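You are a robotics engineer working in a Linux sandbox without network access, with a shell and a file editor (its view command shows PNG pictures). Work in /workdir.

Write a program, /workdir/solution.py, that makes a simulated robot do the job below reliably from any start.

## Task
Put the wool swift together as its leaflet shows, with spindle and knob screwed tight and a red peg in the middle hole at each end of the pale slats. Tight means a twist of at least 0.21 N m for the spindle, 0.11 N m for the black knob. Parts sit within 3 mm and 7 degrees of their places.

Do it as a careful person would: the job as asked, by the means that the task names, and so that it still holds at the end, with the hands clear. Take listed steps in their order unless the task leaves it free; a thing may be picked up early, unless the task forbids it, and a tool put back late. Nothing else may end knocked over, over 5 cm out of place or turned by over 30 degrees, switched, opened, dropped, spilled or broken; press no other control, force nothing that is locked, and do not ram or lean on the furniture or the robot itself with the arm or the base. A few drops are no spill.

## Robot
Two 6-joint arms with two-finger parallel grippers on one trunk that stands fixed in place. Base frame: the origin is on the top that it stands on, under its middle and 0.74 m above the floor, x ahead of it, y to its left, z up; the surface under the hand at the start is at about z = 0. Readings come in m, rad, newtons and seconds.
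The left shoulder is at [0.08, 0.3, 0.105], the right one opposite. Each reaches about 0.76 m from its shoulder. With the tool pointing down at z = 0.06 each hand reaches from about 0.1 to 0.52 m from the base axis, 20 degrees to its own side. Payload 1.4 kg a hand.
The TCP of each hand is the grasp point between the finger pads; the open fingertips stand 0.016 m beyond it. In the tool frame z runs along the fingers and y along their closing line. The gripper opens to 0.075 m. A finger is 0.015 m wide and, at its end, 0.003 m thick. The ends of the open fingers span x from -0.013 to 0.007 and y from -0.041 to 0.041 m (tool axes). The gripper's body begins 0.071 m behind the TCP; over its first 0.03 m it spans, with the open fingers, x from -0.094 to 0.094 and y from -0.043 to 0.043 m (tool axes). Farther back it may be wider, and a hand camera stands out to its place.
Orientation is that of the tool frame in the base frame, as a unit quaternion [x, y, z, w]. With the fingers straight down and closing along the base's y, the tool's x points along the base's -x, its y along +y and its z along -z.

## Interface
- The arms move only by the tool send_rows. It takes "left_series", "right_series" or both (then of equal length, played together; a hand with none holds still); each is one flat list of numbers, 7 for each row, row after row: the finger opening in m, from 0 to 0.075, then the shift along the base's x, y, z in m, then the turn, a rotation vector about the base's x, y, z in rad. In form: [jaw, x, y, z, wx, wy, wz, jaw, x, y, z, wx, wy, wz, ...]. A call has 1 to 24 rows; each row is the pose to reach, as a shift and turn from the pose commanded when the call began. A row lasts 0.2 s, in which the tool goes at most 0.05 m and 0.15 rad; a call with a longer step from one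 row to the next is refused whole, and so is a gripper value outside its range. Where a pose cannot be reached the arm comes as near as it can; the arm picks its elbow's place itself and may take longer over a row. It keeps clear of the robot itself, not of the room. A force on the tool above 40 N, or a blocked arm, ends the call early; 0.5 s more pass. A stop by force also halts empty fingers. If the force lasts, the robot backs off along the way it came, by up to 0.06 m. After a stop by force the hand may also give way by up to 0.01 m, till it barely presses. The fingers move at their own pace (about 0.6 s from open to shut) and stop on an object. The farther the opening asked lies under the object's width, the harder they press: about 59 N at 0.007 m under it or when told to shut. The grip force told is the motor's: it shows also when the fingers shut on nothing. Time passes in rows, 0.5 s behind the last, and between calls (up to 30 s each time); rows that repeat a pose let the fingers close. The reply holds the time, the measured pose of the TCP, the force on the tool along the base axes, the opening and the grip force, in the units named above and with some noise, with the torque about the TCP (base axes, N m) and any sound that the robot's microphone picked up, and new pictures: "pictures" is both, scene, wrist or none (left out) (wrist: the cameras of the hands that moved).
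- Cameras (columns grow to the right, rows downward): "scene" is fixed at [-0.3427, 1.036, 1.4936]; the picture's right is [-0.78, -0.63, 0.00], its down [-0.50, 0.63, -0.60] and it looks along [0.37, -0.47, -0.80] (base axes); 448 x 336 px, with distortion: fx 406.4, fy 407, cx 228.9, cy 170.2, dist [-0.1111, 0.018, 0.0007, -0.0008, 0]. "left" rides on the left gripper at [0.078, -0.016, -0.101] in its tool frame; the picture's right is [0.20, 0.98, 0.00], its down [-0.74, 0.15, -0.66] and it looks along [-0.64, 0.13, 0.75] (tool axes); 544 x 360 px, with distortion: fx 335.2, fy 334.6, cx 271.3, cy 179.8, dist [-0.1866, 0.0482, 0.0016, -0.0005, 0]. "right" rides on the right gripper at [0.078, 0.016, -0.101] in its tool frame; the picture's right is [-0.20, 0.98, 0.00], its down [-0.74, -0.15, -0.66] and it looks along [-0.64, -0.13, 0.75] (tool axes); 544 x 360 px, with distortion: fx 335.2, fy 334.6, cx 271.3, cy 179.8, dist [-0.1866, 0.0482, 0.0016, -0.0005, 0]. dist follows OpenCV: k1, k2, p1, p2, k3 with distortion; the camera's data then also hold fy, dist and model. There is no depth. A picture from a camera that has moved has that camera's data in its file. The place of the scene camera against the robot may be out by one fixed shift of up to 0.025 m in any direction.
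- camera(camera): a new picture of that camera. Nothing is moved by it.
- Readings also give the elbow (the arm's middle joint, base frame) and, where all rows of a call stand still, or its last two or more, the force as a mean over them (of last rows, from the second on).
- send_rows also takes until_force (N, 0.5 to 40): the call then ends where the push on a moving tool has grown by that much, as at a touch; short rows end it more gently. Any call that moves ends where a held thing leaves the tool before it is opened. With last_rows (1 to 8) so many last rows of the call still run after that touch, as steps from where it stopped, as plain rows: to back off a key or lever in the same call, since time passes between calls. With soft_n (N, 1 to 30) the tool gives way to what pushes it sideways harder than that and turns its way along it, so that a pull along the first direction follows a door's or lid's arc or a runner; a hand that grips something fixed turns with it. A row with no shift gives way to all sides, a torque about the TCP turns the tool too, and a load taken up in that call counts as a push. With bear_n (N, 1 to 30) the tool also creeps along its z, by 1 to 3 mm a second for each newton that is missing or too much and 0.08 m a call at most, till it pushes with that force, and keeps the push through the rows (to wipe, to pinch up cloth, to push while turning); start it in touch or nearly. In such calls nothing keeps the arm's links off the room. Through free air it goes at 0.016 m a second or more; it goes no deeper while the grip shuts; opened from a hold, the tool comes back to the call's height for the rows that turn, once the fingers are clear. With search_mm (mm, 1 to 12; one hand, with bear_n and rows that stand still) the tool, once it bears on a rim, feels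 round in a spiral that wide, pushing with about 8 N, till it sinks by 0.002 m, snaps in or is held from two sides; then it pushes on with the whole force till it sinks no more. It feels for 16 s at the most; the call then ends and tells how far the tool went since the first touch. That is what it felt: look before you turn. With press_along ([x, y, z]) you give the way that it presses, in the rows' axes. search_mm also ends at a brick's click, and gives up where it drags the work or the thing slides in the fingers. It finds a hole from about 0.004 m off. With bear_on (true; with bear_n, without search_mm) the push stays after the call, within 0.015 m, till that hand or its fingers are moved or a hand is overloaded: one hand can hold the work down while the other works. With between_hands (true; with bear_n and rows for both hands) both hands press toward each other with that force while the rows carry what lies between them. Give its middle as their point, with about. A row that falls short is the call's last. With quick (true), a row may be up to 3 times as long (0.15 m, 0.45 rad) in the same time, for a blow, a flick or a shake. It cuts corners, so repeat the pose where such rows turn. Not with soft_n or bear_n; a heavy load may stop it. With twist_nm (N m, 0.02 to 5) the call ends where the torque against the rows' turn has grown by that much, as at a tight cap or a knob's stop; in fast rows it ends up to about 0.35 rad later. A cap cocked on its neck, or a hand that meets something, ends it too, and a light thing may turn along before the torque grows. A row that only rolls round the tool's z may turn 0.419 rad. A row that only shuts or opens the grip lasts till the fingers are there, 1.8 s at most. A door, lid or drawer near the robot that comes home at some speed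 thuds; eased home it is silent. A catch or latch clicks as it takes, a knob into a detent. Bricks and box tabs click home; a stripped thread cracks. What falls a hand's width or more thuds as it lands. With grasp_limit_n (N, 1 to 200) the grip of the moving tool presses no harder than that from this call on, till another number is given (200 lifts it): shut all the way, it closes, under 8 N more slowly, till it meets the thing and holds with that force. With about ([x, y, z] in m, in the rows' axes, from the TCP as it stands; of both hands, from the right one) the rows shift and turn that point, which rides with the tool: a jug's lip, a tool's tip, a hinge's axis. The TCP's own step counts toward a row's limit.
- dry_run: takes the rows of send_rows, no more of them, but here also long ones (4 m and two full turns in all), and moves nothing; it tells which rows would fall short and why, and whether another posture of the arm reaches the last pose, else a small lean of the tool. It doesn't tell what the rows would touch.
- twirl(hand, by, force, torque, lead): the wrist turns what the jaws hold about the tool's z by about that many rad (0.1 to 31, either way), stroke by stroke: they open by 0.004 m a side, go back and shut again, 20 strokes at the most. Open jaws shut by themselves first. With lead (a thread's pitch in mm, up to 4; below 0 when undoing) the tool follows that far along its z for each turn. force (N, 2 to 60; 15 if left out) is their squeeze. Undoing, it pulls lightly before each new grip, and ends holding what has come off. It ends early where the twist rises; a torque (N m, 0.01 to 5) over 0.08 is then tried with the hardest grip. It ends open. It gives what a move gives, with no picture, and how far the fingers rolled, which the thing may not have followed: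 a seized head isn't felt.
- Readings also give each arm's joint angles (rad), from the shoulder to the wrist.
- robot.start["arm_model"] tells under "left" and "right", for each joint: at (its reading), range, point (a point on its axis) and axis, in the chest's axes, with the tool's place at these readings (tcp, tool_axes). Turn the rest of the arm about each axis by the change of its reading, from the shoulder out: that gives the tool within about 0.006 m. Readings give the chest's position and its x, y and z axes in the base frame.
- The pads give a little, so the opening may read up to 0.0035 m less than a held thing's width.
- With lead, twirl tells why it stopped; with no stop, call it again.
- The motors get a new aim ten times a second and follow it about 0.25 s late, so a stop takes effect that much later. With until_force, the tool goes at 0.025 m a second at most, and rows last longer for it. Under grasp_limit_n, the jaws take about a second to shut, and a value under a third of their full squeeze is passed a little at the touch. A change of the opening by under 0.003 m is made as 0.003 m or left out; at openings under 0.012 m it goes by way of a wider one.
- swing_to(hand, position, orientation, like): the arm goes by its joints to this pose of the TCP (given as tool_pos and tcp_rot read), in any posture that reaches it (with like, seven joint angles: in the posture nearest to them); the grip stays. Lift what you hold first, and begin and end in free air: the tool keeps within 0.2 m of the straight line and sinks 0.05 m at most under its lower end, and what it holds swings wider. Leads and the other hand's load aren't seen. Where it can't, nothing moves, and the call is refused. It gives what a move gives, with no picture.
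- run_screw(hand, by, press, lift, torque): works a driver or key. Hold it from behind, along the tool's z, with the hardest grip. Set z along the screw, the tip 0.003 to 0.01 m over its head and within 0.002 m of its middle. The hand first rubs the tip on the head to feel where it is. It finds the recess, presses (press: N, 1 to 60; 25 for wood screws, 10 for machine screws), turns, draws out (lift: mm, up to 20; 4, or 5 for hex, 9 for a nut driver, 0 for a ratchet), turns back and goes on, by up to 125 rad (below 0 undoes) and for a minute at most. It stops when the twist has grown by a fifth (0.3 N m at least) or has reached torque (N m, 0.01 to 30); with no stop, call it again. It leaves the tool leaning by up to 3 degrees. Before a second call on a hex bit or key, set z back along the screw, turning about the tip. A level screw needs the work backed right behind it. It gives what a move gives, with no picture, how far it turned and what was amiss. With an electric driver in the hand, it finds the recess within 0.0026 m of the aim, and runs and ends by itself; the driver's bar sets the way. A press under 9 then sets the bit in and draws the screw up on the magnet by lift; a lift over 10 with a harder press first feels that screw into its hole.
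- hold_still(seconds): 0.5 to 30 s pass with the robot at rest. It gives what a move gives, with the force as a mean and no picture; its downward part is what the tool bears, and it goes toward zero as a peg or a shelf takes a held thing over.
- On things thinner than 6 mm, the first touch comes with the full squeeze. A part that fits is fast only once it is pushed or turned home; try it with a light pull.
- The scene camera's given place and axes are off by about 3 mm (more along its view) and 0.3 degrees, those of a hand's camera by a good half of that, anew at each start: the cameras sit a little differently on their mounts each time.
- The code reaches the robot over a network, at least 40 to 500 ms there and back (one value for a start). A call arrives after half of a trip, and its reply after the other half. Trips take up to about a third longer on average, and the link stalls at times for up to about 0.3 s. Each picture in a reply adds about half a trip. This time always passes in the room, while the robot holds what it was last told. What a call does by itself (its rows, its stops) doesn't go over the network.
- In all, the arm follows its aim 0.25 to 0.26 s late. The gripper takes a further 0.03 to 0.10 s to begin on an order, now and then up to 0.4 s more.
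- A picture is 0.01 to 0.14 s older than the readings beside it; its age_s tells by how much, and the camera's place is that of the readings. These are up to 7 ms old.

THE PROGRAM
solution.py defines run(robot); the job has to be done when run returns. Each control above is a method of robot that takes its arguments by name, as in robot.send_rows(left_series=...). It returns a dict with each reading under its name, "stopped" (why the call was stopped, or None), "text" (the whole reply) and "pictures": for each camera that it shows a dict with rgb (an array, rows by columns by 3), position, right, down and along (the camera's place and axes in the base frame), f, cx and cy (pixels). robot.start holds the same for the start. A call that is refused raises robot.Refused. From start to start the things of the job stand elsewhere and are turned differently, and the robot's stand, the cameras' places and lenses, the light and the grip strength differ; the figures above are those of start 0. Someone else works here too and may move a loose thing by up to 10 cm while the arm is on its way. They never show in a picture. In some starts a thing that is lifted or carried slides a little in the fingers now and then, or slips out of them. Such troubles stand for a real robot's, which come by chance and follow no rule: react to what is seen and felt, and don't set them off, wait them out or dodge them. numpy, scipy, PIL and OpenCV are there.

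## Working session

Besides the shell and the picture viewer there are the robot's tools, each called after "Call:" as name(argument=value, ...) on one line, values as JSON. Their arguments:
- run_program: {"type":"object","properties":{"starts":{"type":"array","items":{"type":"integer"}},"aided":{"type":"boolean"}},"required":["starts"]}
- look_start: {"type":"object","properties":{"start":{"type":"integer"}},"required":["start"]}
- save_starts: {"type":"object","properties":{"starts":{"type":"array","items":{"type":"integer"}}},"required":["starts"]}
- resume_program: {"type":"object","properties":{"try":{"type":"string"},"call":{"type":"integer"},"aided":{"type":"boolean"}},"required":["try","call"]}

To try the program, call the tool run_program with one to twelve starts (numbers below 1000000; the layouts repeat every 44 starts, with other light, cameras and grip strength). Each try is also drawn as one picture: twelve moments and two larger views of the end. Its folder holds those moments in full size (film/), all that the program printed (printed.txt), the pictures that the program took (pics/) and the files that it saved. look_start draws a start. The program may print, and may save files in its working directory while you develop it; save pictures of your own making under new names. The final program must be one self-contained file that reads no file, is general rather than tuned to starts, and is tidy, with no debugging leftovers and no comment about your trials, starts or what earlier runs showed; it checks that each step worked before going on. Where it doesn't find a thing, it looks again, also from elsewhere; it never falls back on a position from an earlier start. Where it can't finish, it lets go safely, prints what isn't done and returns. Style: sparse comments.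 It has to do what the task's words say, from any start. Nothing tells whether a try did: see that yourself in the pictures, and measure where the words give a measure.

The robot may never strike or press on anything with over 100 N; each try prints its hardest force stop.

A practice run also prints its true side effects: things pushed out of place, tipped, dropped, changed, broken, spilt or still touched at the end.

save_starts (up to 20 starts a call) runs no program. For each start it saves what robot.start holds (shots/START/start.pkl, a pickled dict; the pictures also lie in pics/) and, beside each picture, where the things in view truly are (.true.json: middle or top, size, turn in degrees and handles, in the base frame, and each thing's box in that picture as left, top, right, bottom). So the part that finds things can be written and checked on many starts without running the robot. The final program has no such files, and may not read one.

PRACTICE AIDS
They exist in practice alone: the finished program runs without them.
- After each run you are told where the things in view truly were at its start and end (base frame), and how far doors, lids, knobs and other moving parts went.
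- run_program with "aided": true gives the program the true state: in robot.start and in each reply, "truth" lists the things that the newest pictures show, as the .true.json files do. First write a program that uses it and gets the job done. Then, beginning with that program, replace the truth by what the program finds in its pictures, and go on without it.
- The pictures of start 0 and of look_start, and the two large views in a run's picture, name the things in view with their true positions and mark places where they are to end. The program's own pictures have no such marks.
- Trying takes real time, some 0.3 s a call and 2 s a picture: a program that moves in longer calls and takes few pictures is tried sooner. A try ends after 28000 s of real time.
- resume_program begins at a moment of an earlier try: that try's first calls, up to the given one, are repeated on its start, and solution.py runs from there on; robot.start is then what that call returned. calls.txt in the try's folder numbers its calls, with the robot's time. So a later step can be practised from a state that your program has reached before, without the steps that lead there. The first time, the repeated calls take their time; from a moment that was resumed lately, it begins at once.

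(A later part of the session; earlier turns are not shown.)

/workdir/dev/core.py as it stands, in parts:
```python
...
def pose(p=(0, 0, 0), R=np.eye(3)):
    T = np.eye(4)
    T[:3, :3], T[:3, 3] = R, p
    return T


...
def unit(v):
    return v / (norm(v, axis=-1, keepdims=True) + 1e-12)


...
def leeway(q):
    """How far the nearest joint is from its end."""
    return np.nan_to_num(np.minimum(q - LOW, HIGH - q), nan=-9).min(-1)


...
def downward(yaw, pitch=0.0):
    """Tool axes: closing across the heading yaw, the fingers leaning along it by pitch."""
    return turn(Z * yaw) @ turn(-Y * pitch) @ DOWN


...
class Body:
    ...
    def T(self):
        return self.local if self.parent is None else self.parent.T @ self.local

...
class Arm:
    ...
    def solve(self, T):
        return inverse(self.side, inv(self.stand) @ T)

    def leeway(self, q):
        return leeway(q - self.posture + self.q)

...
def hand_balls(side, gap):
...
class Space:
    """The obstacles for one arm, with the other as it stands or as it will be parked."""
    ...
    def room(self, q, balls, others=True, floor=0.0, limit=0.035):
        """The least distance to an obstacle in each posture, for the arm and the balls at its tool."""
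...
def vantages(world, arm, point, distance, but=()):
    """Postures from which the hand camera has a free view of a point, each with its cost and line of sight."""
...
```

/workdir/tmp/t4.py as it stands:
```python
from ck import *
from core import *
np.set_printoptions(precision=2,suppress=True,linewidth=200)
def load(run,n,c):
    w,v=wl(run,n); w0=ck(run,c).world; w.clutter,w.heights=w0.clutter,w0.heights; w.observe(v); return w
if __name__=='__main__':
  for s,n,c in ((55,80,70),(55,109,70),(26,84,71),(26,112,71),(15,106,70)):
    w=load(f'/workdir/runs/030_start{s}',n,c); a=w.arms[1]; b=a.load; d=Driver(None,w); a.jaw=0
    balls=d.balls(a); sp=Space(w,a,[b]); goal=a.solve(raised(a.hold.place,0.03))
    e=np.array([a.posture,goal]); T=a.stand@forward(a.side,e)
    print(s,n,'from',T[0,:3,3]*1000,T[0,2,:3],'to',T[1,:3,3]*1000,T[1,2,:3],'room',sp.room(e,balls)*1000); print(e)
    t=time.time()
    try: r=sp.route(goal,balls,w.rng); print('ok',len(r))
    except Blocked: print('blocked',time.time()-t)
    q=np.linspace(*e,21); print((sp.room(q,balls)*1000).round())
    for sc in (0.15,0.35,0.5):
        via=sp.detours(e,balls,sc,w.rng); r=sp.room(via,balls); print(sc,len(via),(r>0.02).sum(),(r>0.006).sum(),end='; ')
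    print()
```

View /workdir/tmp/a.png

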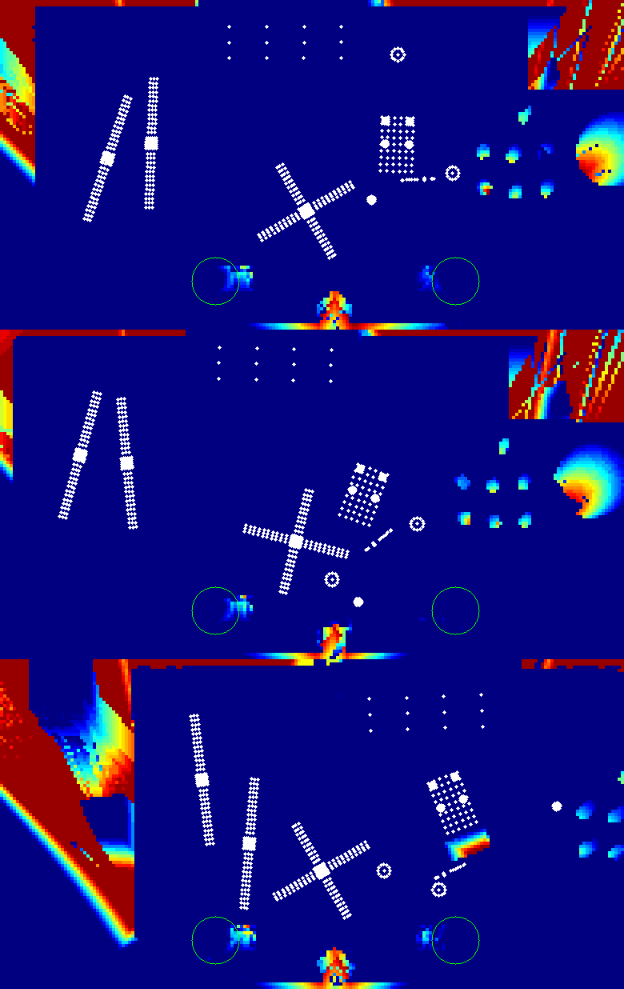

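```bash
cd /workdir; grep -v " v[0-9]* [lr] $\| tighten\|  turned\| settle" runs/030_start60/dbg.txt | sed -n '/DONE cross/,$p' | cut -c1-200 | head -120
```

```text
 69   142 DONE cross slat
 69   142 bas[310,85,0] low[273,459,0] upp[379,574,0] spi[247,-52,15] kno[230,-270,0] dis[157,51,0] dis[486,-176,0] peg[315,-139,10] peg[342,-86,10] peg[365,-165,10] peg[393,-112,10] blo[328,-112,0] l
 69   142 CHECKPOINT 69 69
 69   142 fetch spindle 6.4362 5.4631
 69   142 hold right [ 6.01  0.   63.28] -0.85 0.021
 77   164 grip 0.0087 0.01
 78   165   < send_rows stopped in row 5 (right hand): the held thing left the tool; the commanded pose is now the measured one stopped in row 5 (right hand): the held thing left the tool; the command
 78   165 TROUBLE stopped in row 5 (right hand): the held thing left the tool; the commanded pose is now the measured one
 81   170 watch right 1.1443 [ 0.41  0.52 -0.75] 0.3388
 82   170 search spindle True [242.12 -67.39  16.  ] [-1. -0.  0.] [np.float64(1.5)]
 83   175 watch right 1.1106 [ 0.6  -0.26 -0.75] 0.2206
 84   175 search spindle True [241.56 -67.32  16.  ] [-1. -0.  0.] [np.float64(4.5)]
 84   175 fetch spindle inf 7.9469
 90   200 v107 l !blo:58,0.29,0.6,1 peg:64,0.97,0.6,26 !spi:61,0.17,0.4,0 !kno:47,0.21,0.2,2
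 90   200 v108 l !blo:44,0.77,0.8,3 !spi:61,0.40,0.4,3
 90   200 distrust 3 3
 90   200 TROUBLE the spindle is not where it was
 98   221 watch right 1.2787 [ 0.26  0.6  -0.75] 0.3401
 99   221 v109 r !Mblo:252,0.84,0.9,19 !peg:112,0.79,0.9,11 peg:111,0.99,0.9,16
 99   221 search spindle True [246.34 -86.28  16.  ] [-1.  0. -0.] [np.float64(2.6)]
100   226 watch right 1.1192 [ 0.65 -0.09 -0.75] 0.22
101   226 search spindle True [246.35 -86.28  16.  ] [-1.  0. -0.] [np.float64(4.1)]
101   226 fetch spindle 7.3127 10.226
101   226 hold right [ 5.15  0.   64.12] -0.7 0.016
105   245 v113 r !spi:89,0.62,0.2,1 !dis:64,0.78,0.1,2
107   249 grip 0.0086 0.01
114   264 seen right [ 1.37 -0.19 15.97] [0.42 0.46 0.97]
114   264 align 0 3.93 [ 0.51 -2.35  0.47] 13
115   266 align 1 1.34 [ 0.32 -0.85  0.18] 13
117   268 seen right [ 0.19  0.48 15.37] [0.37 0.43 0.93]
117   268 align 2 1.52 [ 0.35 -0.93  0.2 ] 13
118   271 align 3 0.32 [ 0.22 -0.19  0.06] 12
119   272 entry [0.45 0.01 8.25] [-0.5 -3.2  0.3]
120   274 sink [1.56 1.29 5.87] [1.3 2.  2.6]
121   276 sink [2.48 1.44 4.93] [-1.5  3.3  7.4]
122   281 wiggle [1.57 2.22 5.34] [0.5 3.1 1.5]
123   283 sink [1.83 2.07 5.2 ] [0.2 0.5 3. ]
124   288 wiggle [1.93 2.37 4.97] [0.4 3.4 3.5]
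125   289 sink [2.12 1.69 5.16] [-0.4  2.1  5.7]
126   289 seen right [-0.12  1.35  5.07] [0.54 0.47 1.06]
129   292 v119 r bas:84,0.80,0.9,15 Mblo:79,0.95,1.0,1
129   292 seen right [-0.27  0.3   6.4 ] [0.62 0.68 1.56]
129   292 align 0 1.94 [ 0.18  1.11 -0.28] -8
130   295 align 1 4.26 [-2.52 -0.08  0.2 ] -2
131   297 align 2 6.88 [-3.06  2.7  -0.35] -2
132   299 align 3 3.61 [-2.12  0.12  0.13] 1
133   301 align 4 1.45 [-0.6   0.56 -0.06] 4
134   303 align 5 1.41 [-0.47  0.61 -0.09] 3
135   305 align 6 1.25 [-0.43  0.47 -0.06] 4
136   307 entry [-1.05 -0.04 10.51] [-0.5 -3.9 -3.6]
137   308 sink [ 0.48 -0.32  6.33] [ 1.3  4.  -0.5]
138   310 sink [2.07 0.43 4.85] [-0.7  2.4  2.7]
139   315 wiggle [-0.73  1.06  6.01] [ 0.2  3.  -0.6]
140   317 sink [0.26 0.14 5.18] [-1.1  1.1  0.6]
141   322 wiggle [0.96 0.21 5.9 ] [0.2 4.4 0.3]
142   324 sink [0.31 0.53 5.59] [-0.2 -4.9 -3.2]
143   324 seen right [-0.37  0.76  5.29] [0.6  0.63 1.52]
146   327 v121 r Mcro:147,0.84,0.9,3
146   327 seen right [-0.62  0.34 10.47] [0.66 0.65 1.8 ]
146   327 align 0 1.27 [-0.21  0.57 -0.08] 1
147   330 align 1 1.06 [-0.31  0.13  0.05] 17
148   332 entry [-1.25  0.64 13.61] [-0.4 -3.1 -3.2]
149   334 sink [ 0.01 -1.42  6.4 ] [ 0.4  5.6 -2.6]
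150   336 sink [0.69 1.12 4.16] [-0.3  1.5  0.3]
151   341 wiggle [-0.59  0.91  4.9 ] [ 0.3  4.3 -1.2]
152   342 sink [0.2  0.42 4.47] [-0.6 -4.3 -3.3]
153   348 wiggle [ 1.06 -0.14  7.9 ] [ 0.   2.6 -1.6]
154   349 sink [0.28 0.47 9.26] [ 0.3 -5.  -3. ]
155   349 v122 r cro:152,0.87,0.9,17 bas:69,0.85,1.0,16
155   349 seen right [0.   0.16 8.11] [0.59 0.56 1.66]
158   352 v123 r !Mcro:154,0.83,0.9,6 !bas:77,0.61,0.9,6
158   352 seen right [-0.76 -2.48 14.61] [5.07 5.06 1.99]
158   352 align 0 5.53 [-2.32 -2.21  0.65] 10
159   355 align 1 2.02 [-0.24 -1.22  0.29] 13
160   357 align 2 1.98 [ 0.32  1.02 -0.18] 16
162   359 v124 r !bas:72,0.36,0.9,8
162   359 followed base slat [315.28  90.01   1.03]
162   359 seen right [-4.08 -0.28 12.86] [0.72 0.89 1.77]
162   359 align 3 13.8 [-2.25 -3.48  0.84] 5
163   366 align 4 113.39 [-20.44 -64.21  -1.44] 807
163   366 TROUBLE the spindle is far from its place
173   406 v127 r !dis:71,0.45,0.0,7 !spi:66,0.66,0.4,2
174   409 watch right 1.1279 [ 0.79 -0.09 -0.61] 0.3391
175   409 v128 r !dis:111,0.29,0.0,0
175   409 search spindle True [ 478.32 -238.88   16.  ] [-1.  0. -0.] [np.float64(1.9)]
176   417 watch right 1.1437 [ 0.26  0.6  -0.75] 0.2201
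177   417 v129 r !dis:110,0.20,0.0,0 !spi:93,0.81,0.5,2 !bas:52,0.34,0.0,0 !cro:53,0.30,0.0,0
177   417 search spindle True [ 478.3  -238.88   16.  ] [-1.  0. -0.] [np.float64(1.2)]
177   417 v130 r !dis:110,0.22,0.0,0 !spi:93,0.81,0.5,2 !bas:52,0.33,0.0,0 !cro:52,0.31,0.0,0
177   417 fetch spindle 4.1949 inf
177   417 hold right [ 6.01  0.   63.28] -0.85 0.03
179   426 v131 r !dis:111,0.22,0.1,0
181   429 v132 r !dis:110,0.41,0.0,20
185   435 grip 0.0087 0.01
187   436 v133 r !dis:110,0.32,0.1,0
190   452 v134 r !bas:168,0.08,0.0,0 !cro:73,0.06,0.0,0
190   452 TROUBLE the base slat is not where it was
191   455 TROUBLE the base slat is not where it was
192   456 TROUBLE the base slat is not where it was
201   507 v136 r !spi:80,0.88,0.5,21
204   517 watch left 1.215 [ 0.29 -0.74 -0.61] 0.3624
205   517 v137 l !cro:329,0.05,0.0,5 !bas:261,0.06,0.0,0 !dis:112,0.22,0.0,0
206   522 watch left 1.2028 [ 0.79 -0.11 -0.61] 0.3611
207   522 v138 l !cro:329,0.04,0.0,2 !bas:278,0.02,0.0,0
208   526 watch left 1.1431 [ 0.89 -0.14 -0.44] 0.3582
209   526 v139 l !cro:326,0.08,0.0,1 !bas:279,0.04,0.0,0
211   536 watch right 1.1039 [ 0.08 -0.65 -0.75] 0.3399
212   536 search spindle True [ 132.54 -594.76   16.  ] [-1. -0.  0.] [np.float64(1.7)]
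213   541 watch right 1.1264 [-0.65 -0.08 -0.75] 0.2214
214   541 search spindle True [ 132.55 -594.72   16.  ] [-1. -0.  0.] [np.float64(2.5)]
214   541 fetch spindle 2.0628 inf
214   541 hold right [-6.73  0.   62.32] 1.0 0.03
216   546 v143 r spi:94,0.72,0.7,2
222   554 grip 0.0088 0.01
224   556 TROUBLE the base slat is not where it was
227   565 watch left 1.2119 [ 0.29 -0.74 -0.61] 0.3601
228   565 v146 l !bas:272,0.04,0.0,0 !cro:297,0.01,0.0,0 !dis:112,0.25,0.0,0
229   570 watch left 1.1993 [ 0.79 -0.11 -0.61] 0.3597
230   570 v147 l !cro:325,0.04,0.0,2 !bas:284,0.03,0.0,3
231   574 watch left 1.1435 [ 0.89 -0.14 -0.44] 0.3594
```

View /workdir/runs/030_start60/film.png

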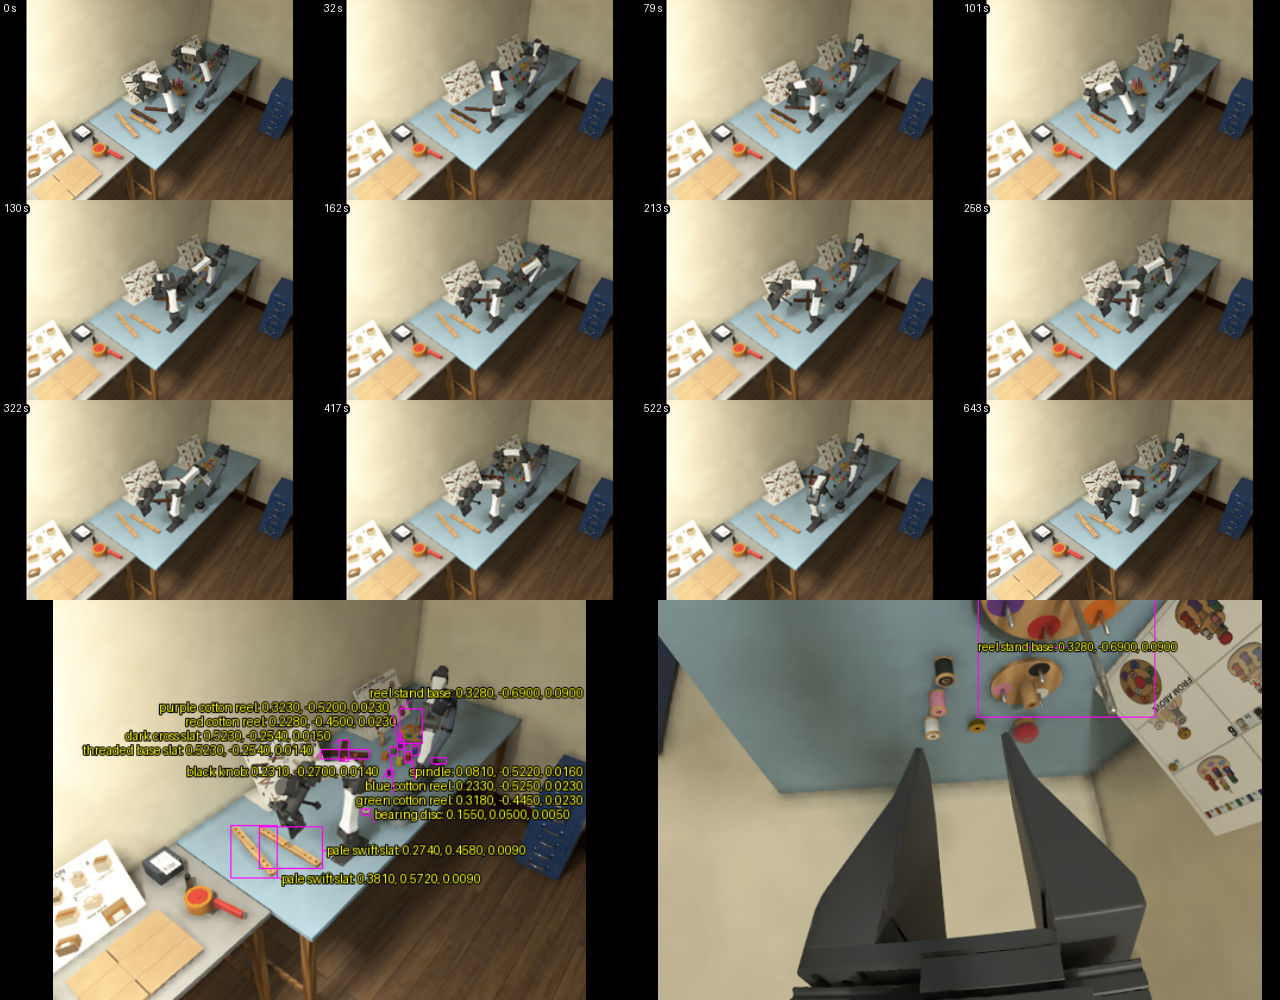

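```bash
cd /workdir; ./vw 030_start60 3 0.85 113 114 115 116 118 121; sed -n '/^101 /,/^120 /p' runs/030_start60/dbg.txt | cut -c1-150
```

```text
101   226 v110 r 
101   226 search spindle True [246.35 -86.28  16.  ] [-1.  0. -0.] [np.float64(4.1)]
101   226 v111 r 
101   226 fetch spindle 7.3127 10.226
101   226 hold right [ 5.15  0.   64.12] -0.7 0.016
103   243 v112 r 
105   245 v113 r !spi:89,0.62,0.2,1 !dis:64,0.78,0.1,2
106   248 settle [ 0.83 -0.19 -0.14]
106   248 settle [ 0.83 -0.19 -0.14]
107   249 grip 0.0086 0.01
109   251 v114 r 
112   262 v115 r 
114   264 v116 r 
114   264 seen right [ 1.37 -0.19 15.97] [0.42 0.46 0.97]
114   264 align 0 3.93 [ 0.51 -2.35  0.47] 13
115   266 align 1 1.34 [ 0.32 -0.85  0.18] 13
117   268 v117 r 
117   268 seen right [ 0.19  0.48 15.37] [0.37 0.43 0.93]
117   268 align 2 1.52 [ 0.35 -0.93  0.2 ] 13
118   271 align 3 0.32 [ 0.22 -0.19  0.06] 12
119   272 entry [0.45 0.01 8.25] [-0.5 -3.2  0.3]
120   274 sink [1.56 1.29 5.87] [1.3 2.  2.6]
```

View /workdir/tmp/a.png

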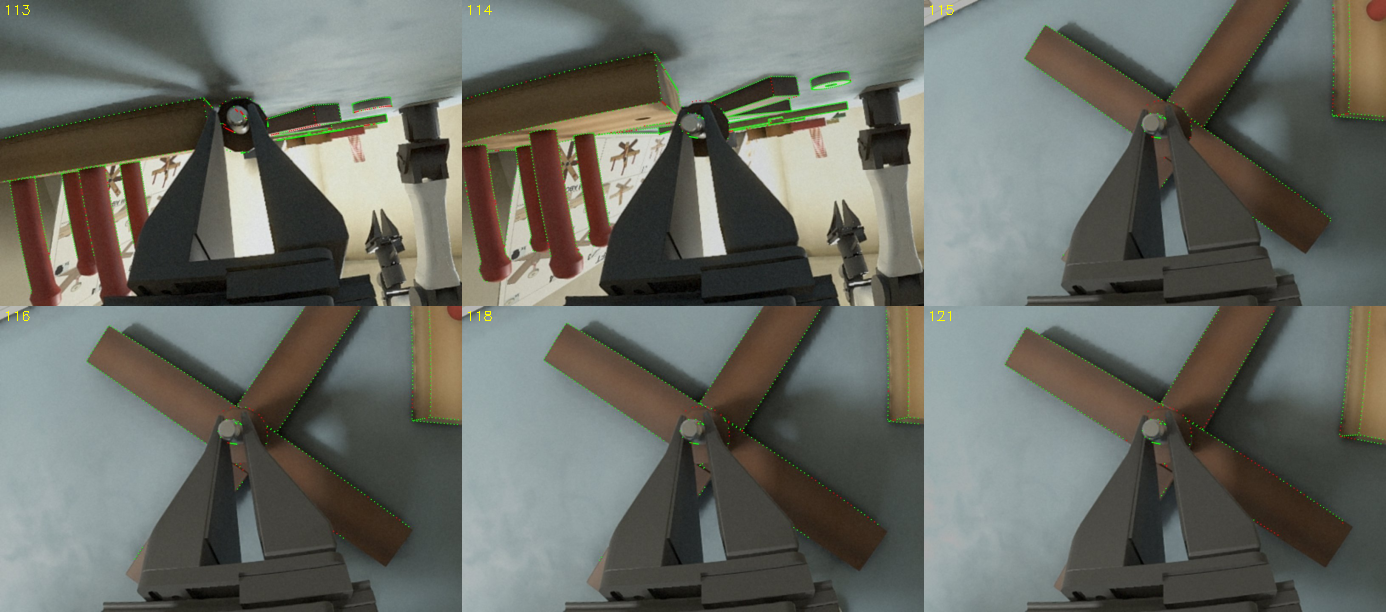

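```bash
cd /workdir/tmp; cat > t6.py <<'EOF'
from t4 import *
def diag(w,arm,point,distance=0.26):
    grid = np.array(list(itertools.product(np.arange(24) * np.pi / 12, (0.2, 0.45, 0.7, 0.9, 1.1,1.3), distance * np.array([1, 1.15, 1.3, 1.5, 1.8,2.1,2.4]))))
    tools = np.array([pose(R=downward(yaw, lean - 0.45)) for yaw, lean, _ in grid])
    sights = tools[:, :3, :3] @ arm.camera.local[:3, :3] @ unit(np.array([0, -0.25, 1]))
    eyes = point - sights * grid[:, 2:]
    tools[:, :3, 3] = eyes - tools[:, :3, :3] @ arm.camera.local[:3, 3]
    q = arm.solve(tools); ok=np.flatnonzero(arm.leeway(q)>0.1)
    sp=Space(w,arm,[arm.load]); r=sp.room(q[ok],hand_balls(arm.side,0.075)); r2=sp.room(q[ok],hand_balls(arm.side,0.075),False)
    print(len(ok),'free',(r>0.03).sum(),(r>0.015).sum(),'w/o other',(r2>0.03).sum())
    for i,a,b in list(zip(ok,r,r2)):
        if a>0.005: print('  ',grid[i],round(a*1000),round(b*1000),(eyes[i]*1000).round())
if __name__=='__main__':
    w=load('/workdir/runs/030_start60',114,69); a=w.arms[1]
    print(a.T,a.posture,w.arms[0].posture)
    mouth=w.base.T[:3,3]+Z*0.02
    diag(w,w.arms[0],mouth); print(len(vantages(w,w.arms[0],mouth,0.26)))
EOF
python3 t6.py | head -60; grep -c "entry" ../runs/030_start*/dbg.txt
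```

```text
[[ 0.77 -0.16  0.62  0.3 ]
 [-0.11 -0.99 -0.12  0.09]
 [ 0.63  0.02 -0.77  0.09]
 [ 0.    0.    0.    1.  ]] [ 1.33  0.62 -0.15 -0.5  -0.67  1.66] [ 1.23 -0.11 -0.2  -0.26 -0.02 -0.01]
93 free 1 2 w/o other 13
   [4.71 1.3  0.3 ] 17 35 [281. 374.  95.]
   [4.97 1.1  0.34] 10 35 [200. 369. 168.]
   [4.97 1.3  0.34] 35 35 [194. 392. 105.]
0
../runs/030_start111/dbg.txt:11
../runs/030_start15/dbg.txt:11
../runs/030_start19/dbg.txt:12
../runs/030_start24/dbg.txt:11
../runs/030_start26/dbg.txt:1
../runs/030_start55/dbg.txt:1
../runs/030_start60/dbg.txt:4
../runs/030_start64/dbg.txt:11
../runs/030_start69/dbg.txt:40
../runs/030_start71/dbg.txt:11
```

```bash
cd /workdir; grep -v " v[0-9]* [lr] $\| tighten\|  turned\| settle" runs/030_start69/dbg.txt | sed -n '/DONE base/,$p' | cut -c1-150 | head -64; echo ...; grep -v " v[0-9]* [lr] $\| tighten\|  turned\| settle" runs/030_start69/dbg.txt | grep -B14 "DONE cross" | cut -c1-150
```

```text
 46   132 DONE base slat
 46   132 bas[234,51,0] cro[354,394,1] low[295,466,0] upp[461,573,0] spi[352,-111,16] kno[175,-193,0] dis[373,-53,0] dis[185,-68,0] peg[438,-195,10] p
 46   132 CHECKPOINT 46 46
 46   132 fetch cross slat 0.7564 inf
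 46   132 hold left [55.   0.  18.5] 0.0 0.054
 48   136 v93 l low:153,0.83,0.7,16 upp:141,0.75,1.0,7
 48   136 flip cross slat [0.98 0.87]
 50   138 v94 l low:127,0.80,0.7,27 upp:109,0.74,1.0,0
 53   143 grip 0.0337 0.034
 57   152 v96 l !dis:109,0.18,0.4,1 Mbas:41,0.92,0.9,1
 59   153 v97 l !Mdis:109,0.87,0.8,23
 59   153 seen left [-0.55 -0.18 16.16] [0.3  0.25 0.79]
 59   153 align 0 5.47 [-1.4   1.46  0.68] 23
 60   156 align 1 7.62 [-0.5   2.93  0.86] 21
 61   158 align 2 1.48 [-0.17  0.23  0.11] 21
 62   159 align 3 4.72 [ 1.8   0.91 -0.13] 20
 63   161 align 4 1.84 [ 0.73  0.22 -0.08] 20
 64   163 align 5 2.77 [ 1.17  0.26 -0.16] 20
 65   165 align 6 2.1 [ 0.84 -0.02 -0.16] 21
 66   167 align 7 1.81 [ 0.58 -0.29 -0.18] 21
 67   168 align 8 1.71 [ 0.55 -0.26 -0.16] 21
 69   170 v98 l !Mdis:109,0.94,0.8,30
 69   170 seen left [-0.61 -2.5  14.98] [0.27 0.23 0.72]
 69   170 align 9 2.5 [-0.23 -0.69 -0.11] 22
 71   174 entry [0.47 0.03 6.98] [-0.4  2.2 -0.3]
 72   176 sink [-0.17 -1.12  5.38] [ 2.8 -3.8  0.8]
 73   181 wiggle [ 0.66 -0.1   4.79] [-2.7  3.2 -1.3]
 74   182 sink [ 1.31 -0.16  3.88] [-0.2 -2.2  5.4]
 75   187 wiggle [0.91 0.38 5.19] [-2.3  3.   0.4]
 76   188 sink [1.01 0.12 4.39] [ 1.2 -0.8  4.4]
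 77   188 v99 l !dis:87,0.47,0.5,7
 77   188 seen left [-0.54 -1.52  4.59] [0.35 0.24 0.83]
 80   192 v100 l !Mdis:102,0.83,0.8,30
 80   192 seen left [-0.37 -1.03 15.42] [0.35 0.34 0.86]
 80   192 align 0 2.89 [-0.76  0.7   0.35] 22
 81   194 align 1 2.57 [-0.63  0.65  0.31] 24
 82   196 align 2 2.42 [-0.33 -0.62 -0.07] 24
 83   198 align 3 1.13 [0.32 0.34 0.04] 24
 84   199 entry [0.85 1.71 4.37] [-2.   2.1  0.4]
 85   201 sink [ 0.34 -0.27  5.79] [ 2.4 -4.8  2.8]
 86   206 wiggle [-0.01 -0.31  4.69] [-2.2  4.5 -1. ]
 87   207 sink [ 0.41 -0.57  3.97] [ 3.6 -5.1  4.9]
 88   212 wiggle [-0.16 -0.34  3.48] [-2.1  3.7  0.1]
 89   214 sink [ 0.41 -0.16  2.78] [ 1.4 -2.5  6.5]
 90   214 v101 l !dis:81,0.53,0.5,6
 90   214 seen left [-0.62 -1.06  4.46] [0.38 0.28 0.83]
 93   217 seen left [ 1.83  1.34 16.32] [0.35 0.51 0.77]
 93   217 align 0 9.79 [-0.15  3.9   1.02] 23
 94   219 align 1 9.03 [0.31 3.63 0.85] 21
 95   221 align 2 9.29 [0.47 3.73 0.84] 22
 96   223 align 3 4.74 [0.41 1.93 0.41] 21
 97   224 align 4 11.04 [ 0.06 -4.12 -1.04] 21
 98   226 align 5 11.33 [-0.02 -4.24 -1.05] 20
 99   228 align 6 9.67 [ 1.7  -3.18 -1.15] 20
100   230 align 7 7.09 [ 2.14 -1.6  -0.84] 21
101   232 align 8 5.48 [ 1.61 -1.31 -0.66] 21
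102   234 align 9 3.98 [ 1.39 -0.65 -0.45] 21
104   237 entry [0.95 0.53 5.18] [-1.1  2.4  0.2]
105   238 sink [0.37 0.75 6.53] [ 3.5 -3.7  1.5]
106   244 wiggle [0.13 1.85 5.6 ] [-1.7  2.5 -0.7]
107   245 sink [0.39 1.83 5.11] [ 1.3 -2.7  5.5]
108   250 wiggle [0.13 2.28 5.94] [-1.7  3.8 -1.2]
109   251 sink [0.23 2.17 5.4 ] [0.2 0.6 4.9]
110   251 v103 l !dis:80,0.62,0.6,11
...
766  1445 v239 l dis:110,0.72,0.8,1
766  1445 seen left [ 2.05 -0.18 16.19] [0.19 0.23 0.18]
766  1445 align 5 7.14 [0.73 2.72 0.57] 23
767  1448 align 6 2.48 [-0.88  0.24  0.26] 24
768  1450 align 7 3.27 [ 0.99 -0.6  -0.28] 27
769  1451 align 8 3.66 [ 1.   -0.91 -0.39] 18
770  1453 align 9 2.86 [ 0.77 -0.67 -0.28] 18
772  1456 entry [-0.11 -0.01  8.36] [-0.9  0.8  1.8]
773  1458 sink [-1.81  0.02  3.81] [-0.5 -0.2  0.5]
774  1459 sink [-2.02  0.4   0.  ] [-0.8 -1.2  5.4]
775  1459 seen right [-0.13 -0.22  1.38] [0.42 0.75 0.45]
776  1459 v241 l Mspi:52,0.85,0.9,1
776  1459 seen left [-0.52  0.1   0.91] [0.28 0.15 0.21]
779  1464 placed cross slat [-0.41  0.08  0.04] 0.8412 -89.9306
779  1464 DONE cross slat
```

```bash
cd /workdir && ls && wc -l src/* && cat src/07_plan.py
```

```text
__pycache__
bak
dbg
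dev
mk.py
pics
runs
shots
solution.py
src
start0
tmp
vw
   116 src/01_math.py
    73 src/02_kin.py
   217 src/03_shapes.py
   230 src/04_vision.py
   356 src/05_world.py
   216 src/06_find.py
   264 src/07_plan.py
   221 src/07z_site.py
   137 src/08_motion.py
   432 src/09_skills.py
   309 src/10_task.py
  2571 total
# ---------------------------------------------------------------- planning

# Rows of balls across a finger: z, radius, the x of the rearmost, how many.
FINGER = [(14.4, 1.5, -4, 3), (8, 2, -10, 3), (0, 2.7, -17, 4), (-10, 3.8, -25, 5), (-22, 6.5, -34, 5),
          (-37, 9.5, -52, 5), (-57, 12, -84, 6)]
REACH = np.array([0.4, 0.4, 0.35, 0.25, 0.2, 0.17])


@functools.lru_cache
def hand_balls(side, gap):
    balls = [(x, s * (gap / MM / 2 + r), z, r + max(-z, 0) / 20) for s in (-1, 1)
             for z, r, back, n in FINGER for x in np.linspace(back, 6.5 - r, n)]
    balls += [(x, y, -80, 22) for x in (-77, -54, -31, -9) for y in (-30, 0, 30)]
    balls += [(-50, 0, -115, 42), (-44, 0, -165, 38), (80, -16 * side, -108, 23), (50, -12 * side, -114, 18),
              (18, -6 * side, -117, 20)]
    return np.array(balls) * MM


def lowest(T, balls):
    """The height of the lowest of some balls, for many poses."""
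    return (T[:, 2, :3] @ balls[:, :3].T + T[:, 2, 3:] - balls[:, 3]).min(1)


def rest_posture(arm):
    return np.array([70 * DEG * arm.side, -0.1, -0.2, -0.25, 0, 0])


class Space:
    """The obstacles for one arm, with the other as it stands or as it will be parked."""

    # The robot refuses to take its arms nearer to each other than about this.
    GUARD = 0.045
    # The leaflet leans on the wall and so tells where it is; while it has not been seen, the arms keep short.
    BEHIND_LEAFLET, SHORT = 0.195, 0.64

    def __init__(self, world, arm, but=(), extra=(), parked=False):
        self.arm, self.clutter, other = arm, world.clutter, world.other(arm)
        self.boxes = world.boxes(but) + STAND.placed() + list(extra)
        limbs = other.limbs(rest_posture(other) if parked else other.posture)
        self.boxes += HAND_CAMERA.placed(limbs[-1][1])
        limbs += [(HAND, raised(other.T, -0.04))] * bool(other.load and not parked)
        self.neighbour = [box for shape, T in limbs for box in shape.placed(T)]
        self.wall = world.leaflet.T[0, 3] + self.BEHIND_LEAFLET if world.leaflet.known else self.SHORT

    def distance(self, P, boxes, radii=0.0, limit=0.07):
        d = self.wall - P[..., 0]
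        if self.clutter is not None:
            cell = np.moveaxis((P - TABLE[0, 0] - Z * CELL) / (2 * CELL), -1, 0)
            d = np.minimum(d, ndimage.map_coordinates(self.clutter, cell, order=1, mode="nearest"))
        return np.minimum(d - radii, clearance(P, boxes, radii, limit))

    def room(self, q, balls, others=True, floor=0.0, limit=0.035):
        """The least distance to an obstacle in each posture, for the arm and the balls at its tool."""
        F = self.arm.stand @ frames(self.arm.side, q)

        def at(i, points):
            return points @ F[:, i, :3, :3].transpose(0, 2, 1) + F[:, i, None, :3, 3]

        hand = at(6, balls[:, :3])
        links = np.hstack([at(2, np.outer([0, -0.06, -0.12], Z)), at(3, np.outer(np.arange(5) * -0.05, X))])
        P, radii = np.hstack([hand, links]), np.r_[balls[:, 3], np.full(8, 0.048)]
        d = np.minimum(self.distance(P, self.boxes, radii, limit), P[..., 2] - floor - radii)
        if others:
            d = np.minimum(d, clearance(P, self.neighbour, radii + self.GUARD * (radii > 0.0105), limit))
        own = clearance((hand - F[:, 2, None, :3, 3]) @ F[:, 2, :3, :3], UPPER_ARM.placed(), balls[:, 3], limit)
        feet = clearance(hand, GUARDED.placed(), balls[:, 3], limit)
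        return np.hstack([d, own, feet]).min(1)

    def detours(self, ends, balls, scatter, rng, n=600):
        """Postures round about the way between two; they keep a load level and mostly low."""
        arm, t = self.arm, np.clip(rng.uniform(-0.08, 1.08, (n, 1)), 0, 1)
        tools = arm.stand @ forward(arm.side, ends)
        via = ends[0] + t * (ends[1] - ends[0]) + rng.normal(0, scatter, (n, 6)) * rng.uniform(0, 1, (n, 1))
        T = arm.stand @ forward(arm.side, via)
        via += rng.uniform(0, 1, (n, 1)) * rng.uniform((0, -0.7, -0.4, 0, 0, 0), (0, 0, 0.2, 0.5, 0, 0), (n, 6))
        if arm.load:
            for tool, up in zip(T, unit((1 - t) * tools[0, 2, :3] + t * tools[1, 2, :3])):
                tool[:3, :3] = between(tool[:3, :3] @ up, Z) @ tool[:3, :3]
            floors = rng.choice([0.024, lowest(tools, balls).max() + 0.005], n)
            T[:, 2, 3] += floors + rng.exponential(0.2 * scatter, n) - lowest(T, balls)
            via = np.where(rng.random((n, 1)) > scatter - 0.15, arm.solve(T), via)
        exits = [T for step in (0.02, 0.04, 0.07) for T in (raised(tools, step), tools @ pose(-Z * step))]
        via = np.vstack([arm.solve(np.vstack(exits)), via])
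        return via[arm.leeway(via) > 0.05]

    def route(self, goal, balls, rng):
        """Postures that lead to the goal in straight joint moves, as wide of things as its ends allow."""
        arm = self.arm
        ends = np.array([arm.posture, goal])
        tight = self.room(ends, balls) - 0.002

        def free(q):
            away = norm((q[:, None] - ends) * REACH, axis=2)
            return self.room(q, balls) >= np.minimum((tight + 0.25 * np.maximum(away - 0.01, 0)).min(1), margin)

        @functools.cache
        def joined(a, b):
            q = np.linspace(a, b, 3 + int(norm(np.subtract(a, b) * REACH) / 0.008))
            return free(q[2::5]).all() and free(q).all()

        def height(q):
            T = arm.stand @ forward(arm.side, q) @ arm.load.local
            return (T[..., 2, :3] @ arm.load.shape.balls[:, :3].T + T[..., 2, 3:]).max(-1)

        for margin, scatter in ((0.02, 0.15), (0.02, 0.35), (0.013, 0.3), (0.009, 0.4), (0.006, 0.5)):
            joined.cache_clear()
            if not arm.load and joined(*map(tuple, ends)):
                return list(ends)
            via = self.detours(ends, balls, scatter, rng)
            nodes = np.vstack([ends, via[free(via)][:90]])
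            costs = norm((nodes[:, None] - nodes) * REACH, axis=2)
            if arm.load:
                tops = height(nodes)
                costs *= 0.3 + (tops[:, None] + tops + 4 * height((nodes[:, None] + nodes) / 2)) / 0.3
            costs += 0.05
            for _ in range(700):
                lengths, onward = dijkstra(costs, indices=1, return_predecessors=True)
                if np.isinf(lengths[0]):
                    break
                path = [0]
                while path[-1] != 1:
                    path.append(onward[path[-1]])
                for a, b in zip(path, path[1:]):
                    if not joined(tuple(nodes[a]), tuple(nodes[b])):
                        costs[a, b] = costs[b, a] = np.inf
                        break
                else:
                    return list(nodes[path])
        raise Blocked("there is no free way for the %s arm" % arm.name)


def vantages(world, arm, point, distance, but=()):
    """Postures from which the hand camera has a free view of a point, each with its cost and line of sight."""
    grid = np.array(list(itertools.product(np.arange(24) * np.pi / 12, (0.2, 0.45, 0.7, 0.9, 1.1),
                                           distance * np.array([1, 1.15, 1.3, 1.5, 1.8]))))
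    tools = np.array([pose(R=downward(yaw, lean - 0.45)) for yaw, lean, _ in grid])
    sights = tools[:, :3, :3] @ arm.camera.local[:3, :3] @ unit(np.array([0, -0.25, 1]))
    eyes = point - sights * grid[:, 2:]
    tools[:, :3, 3] = eyes - tools[:, :3, :3] @ arm.camera.local[:3, 3]
    q = arm.solve(tools)
    ok = np.flatnonzero(arm.leeway(q) > 0.1)
    ok = ok[Space(world, arm, [arm.load]).room(q[ok], hand_balls(arm.side, 0.075)) > 0.03] if len(ok) else ok
    solids = np.vstack([world.other(arm).solids()] + [body.shape.solids @ inv(body.T)
                                                      for body in world.bodies() if body not in but])
    around = point + np.vstack([AROUND[::2] * 0.012, (0, 0, 0), Z * 0.015])
    costs = [grid[i, 2] / distance + 3 * hidden(solids @ pose(eyes[i]), around - eyes[i], 0.002).mean()
             + 0.3 * abs(grid[i, 1] - 0.8) + 0.3 * norm((q[i] - arm.posture) * REACH) for i in ok]
    return [(costs[k], q[ok[k]], sights[ok[k]]) for k in np.argsort(costs)]


Grasp = namedtuple("Grasp", "tool width cost")
Hold = namedtuple("Hold", "cost arm grasp pick place gap parting")


@functools.cache
def grasps(shape):
    """Tool poses in a part's axes, with the width between the fingers and a cost."""
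    def at(x, z, pitch, depth, width, cost, roll=0):
        R = turn(X * roll * DEG) @ downward(0, pitch)
        return Grasp(pose((x * MM, 0, z * MM), R) @ pose(-Z * depth * MM), width * MM, cost)

    if shape is DISC:
        return [at(0, z, pitch, 12, 40, 2 * abs(pitch - 0.1)) for pitch, z in
                ((0, 5.8), (0.2, 6.3), (0.4, 6.8), (0.6, 7), (0.8, 7), (1, 7), (-0.25, 6.8), (1.3, 4.5), (-1.2, 4.5))]
    if shape is KNOB:
        return ([at(0, 19, pitch, 8, 32, 2 * min(abs(pitch), 1))
                 for pitch in (0, 0.2, 0.4, 0.6, 0.8, -0.3, -0.55, -0.8, 1.57, -1.57, 3.14)]
                + [at(0, z, pitch, 12, 32, 2) for z, pitch in ((19, 0.95), (19, 1.1), (15.5, 2.5), (15.5, 2.65))]
                + [at(0, 19, pitch, 8, 33, 2.5 + abs(pitch), roll) for pitch in (0, -0.3, 0.3) for roll in (-12, 12)])
    if shape is SPINDLE:
        return [at(0, z, pitch, depth, width, cost + 0.5 * abs(pitch - 0.3))
                for z, depth, width, cost in ((28, 6, 32, 0), (58, 8, 10, 1)) for pitch in
                (-3, -2.5, -2, -1.57, -1.2, -1, -0.85, -0.7, -0.5, 0, 0.3, 0.5, 0.7, 0.85, 1, 1.2, 1.57, 2)]
    if shape is PEG:
        # The head is thicker than the shank, so it has to stay outside the fingers.
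        return ([at(0, z, pitch, 2, 17, abs(z - 55) / 40 + abs(pitch + 0.6))
                 for z in (42, 55, 68) for pitch in (-0.4, -0.55, -0.7, -0.9, -1.15)]
                + [at(0, z, pitch, 10, 17, 1.5 + abs(abs(pitch) - 0.8)) for z, pitch in
                   ((60, -0.8), (60, -1.1), (60, -1.57), (35, -1.57), (80, -1.57), (45, 1.05), (60, 1.25), (70, 1.57))])
    return ([at(x, 9, pitch, 9.5 + 5 * abs(pitch), 34, cost + 1.5 * abs(pitch - 0.1))
             for x, cost in ((33, 0), (55, 0.6), (80, 2), (0, 0.5), (-45, 1.5)) for pitch in (0, 0.2, 0.4, 0.6, -0.25)]
            + [at(x, 9, pitch, depth, width, abs(x) / 40 + 2 * pitch, roll) for x in (33, -33, 70) for pitch in (0, 0.4)
               for roll, depth, width in ((90, 19, 18), (-90, 19, 18), (180, 17, 34))])


def grasps_of(body):
    """The grasps of a part, and last the one that it is held in, as it has become if the part has slid."""
    if not body.held:
        return grasps(body.shape)
    grasp, tool = body.parent.hold.grasp, inv(body.local)
    slid = (abs(tool - grasp.tool)[2] > (0.1, 0.1, 0.1, 0.0025)).any()
    return grasps(body.shape) + [grasp._replace(tool=tool) if slid else grasp]


def spins(shape, T):
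    """The poses that a part cannot be told from T in; a lying one keeps a level y among them."""
    if not len(shape.flanks):
        return np.array([T, T @ flat(0, 0, np.pi)])
    return np.array([T @ flat(0, 0, np.arctan2(T[2, 1], T[2, 0]) + a) for a in np.arange(24) * np.pi / 12])


BACK, LIFT, HOVER = 0.04, 0.03, 0.015


def rate(space, body, T, lift):
    """For each grasp of a part at the pose T: the cost, tool pose and jaw opening of the best way to take it."""
    arm, options = space.arm, grasps_of(body)
    tools = spins(body.shape, T)[None] @ np.array([grasp.tool for grasp in options])[:, None]
    q = arm.solve(np.array([tools, tools @ pose(-Z * BACK / 2), tools @ pose(-Z * BACK),
                            raised(tools, lift / 2), raised(tools, lift)]))
    leeways = arm.leeway(q).min(0)
    strain = 3 * ramp(leeways, 0.3, 0.05) + 0.15 * q[0, ..., 5] ** 2 + 0.8 * q[0, ..., 4] ** 2
    strain += 12 * np.maximum(norm(tools[..., :2, 3] - foot(arm.side)[:2], axis=-1) - 0.45, 0)
    strain[(leeways < 0.05) | (abs(tools[..., 2, 1]) > 0.95) | (tools[..., 2, 2] > 0.1)] = np.inf
    costs, gaps, each = np.full(leeways.shape, np.inf), np.zeros(leeways.shape), np.arange(len(options))
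    ranks, widths = strain.argsort(1).argsort(1), np.array([grasp.width for grasp in options])
    near = copy.copy(space)
    near.boxes = space.boxes + body.shape.placed(T)
    for (first, last), width, (spare, cost) in itertools.product(
            ((0, 1), (1, 5), (5, 24)), set(widths), ((0.02, 0), (0.011, 0.8), (0.006, 2))):
        i, j = np.nonzero((ranks >= first) & (ranks < last) & (widths == width)[:, None]
                          & (costs.min(1)[:, None] > strain + cost + 0.5))
        balls = hand_balls(arm.side, width + spare)
        high = lowest(tools[i, j], balls) > 0.0005
        i, j = i[high], j[high]
        if len(i):
            room = np.vstack([near.room(q[:3, i, j].reshape(-1, 6), balls, True, -0.004, 0.006).reshape(3, -1),
                              space.room(q[3:, i, j].reshape(-1, 6), balls, True, -0.004, 0.006).reshape(2, -1)]).min(0)
            total = np.where(room > 0.0012, strain[i, j] + cost + 4 * ramp(room, 0.005, 0), np.inf)
            gaps[i, j] = np.where(total < costs[i, j], width + spare, gaps[i, j])
            costs[i, j] = np.minimum(total, costs[i, j])
    best = costs.argmin(1)
    return costs[each, best], tools[each, best], gaps[each, best]


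def ratings(world, body, T, lift=LIFT, gone=(), ghost=()):
    """Both arms' ratings of a part's grasps at T, with some bodies gone and some boxes added."""
    return [rate(Space(world, arm, [body, *gone], ghost, True), body, T, lift) for arm in world.arms]


def holds(world, body, picks, places):
    """The ways for either arm to take a part from one rated pose to another, the best first."""
    found = [Hold(pick[0][i] + place[0][i] + grasp.cost, arm, grasp, pick[1][i], place[1][i], pick[2][i], place[2][i])
             for arm, pick, place in zip(world.arms, picks, places) for i, grasp in enumerate(grasps_of(body))]
    return sorted((hold for hold in found if np.isfinite(hold.cost)), key=lambda hold: hold.cost)


def cheapest(found):
    return found[0].cost if found else np.inf


def stroke(space, grip):
    """The widest clockwise sweep of headings, up to half a turn, in which a hand can grip a point from above."""
    arm = space.arm
    yaws = np.arctan2(*(grip - foot(arm.side))[1::-1]) + np.linspace(1.85, -1.85, 38)
    tools = np.array([pose(grip, downward(yaw)) for yaw in yaws])
    q = arm.solve(tools)
    ok = (arm.leeway(q) > 0.09) & (arm.leeway(arm.solve(raised(tools, 0.006))) > 0.06)
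    if ok.any():
        ok[ok] = space.room(q[ok], hand_balls(arm.side, 0.056)) > 0.003
    runs = [yaws[part] for part, in ndimage.find_objects(ndimage.label(ok)[0])]
    run = max(runs, key=len, default=yaws[:1])
    spare = max(len(run) - 32, 0) // 2
    return run[spare], run[spare:spare + 32][-1]
```

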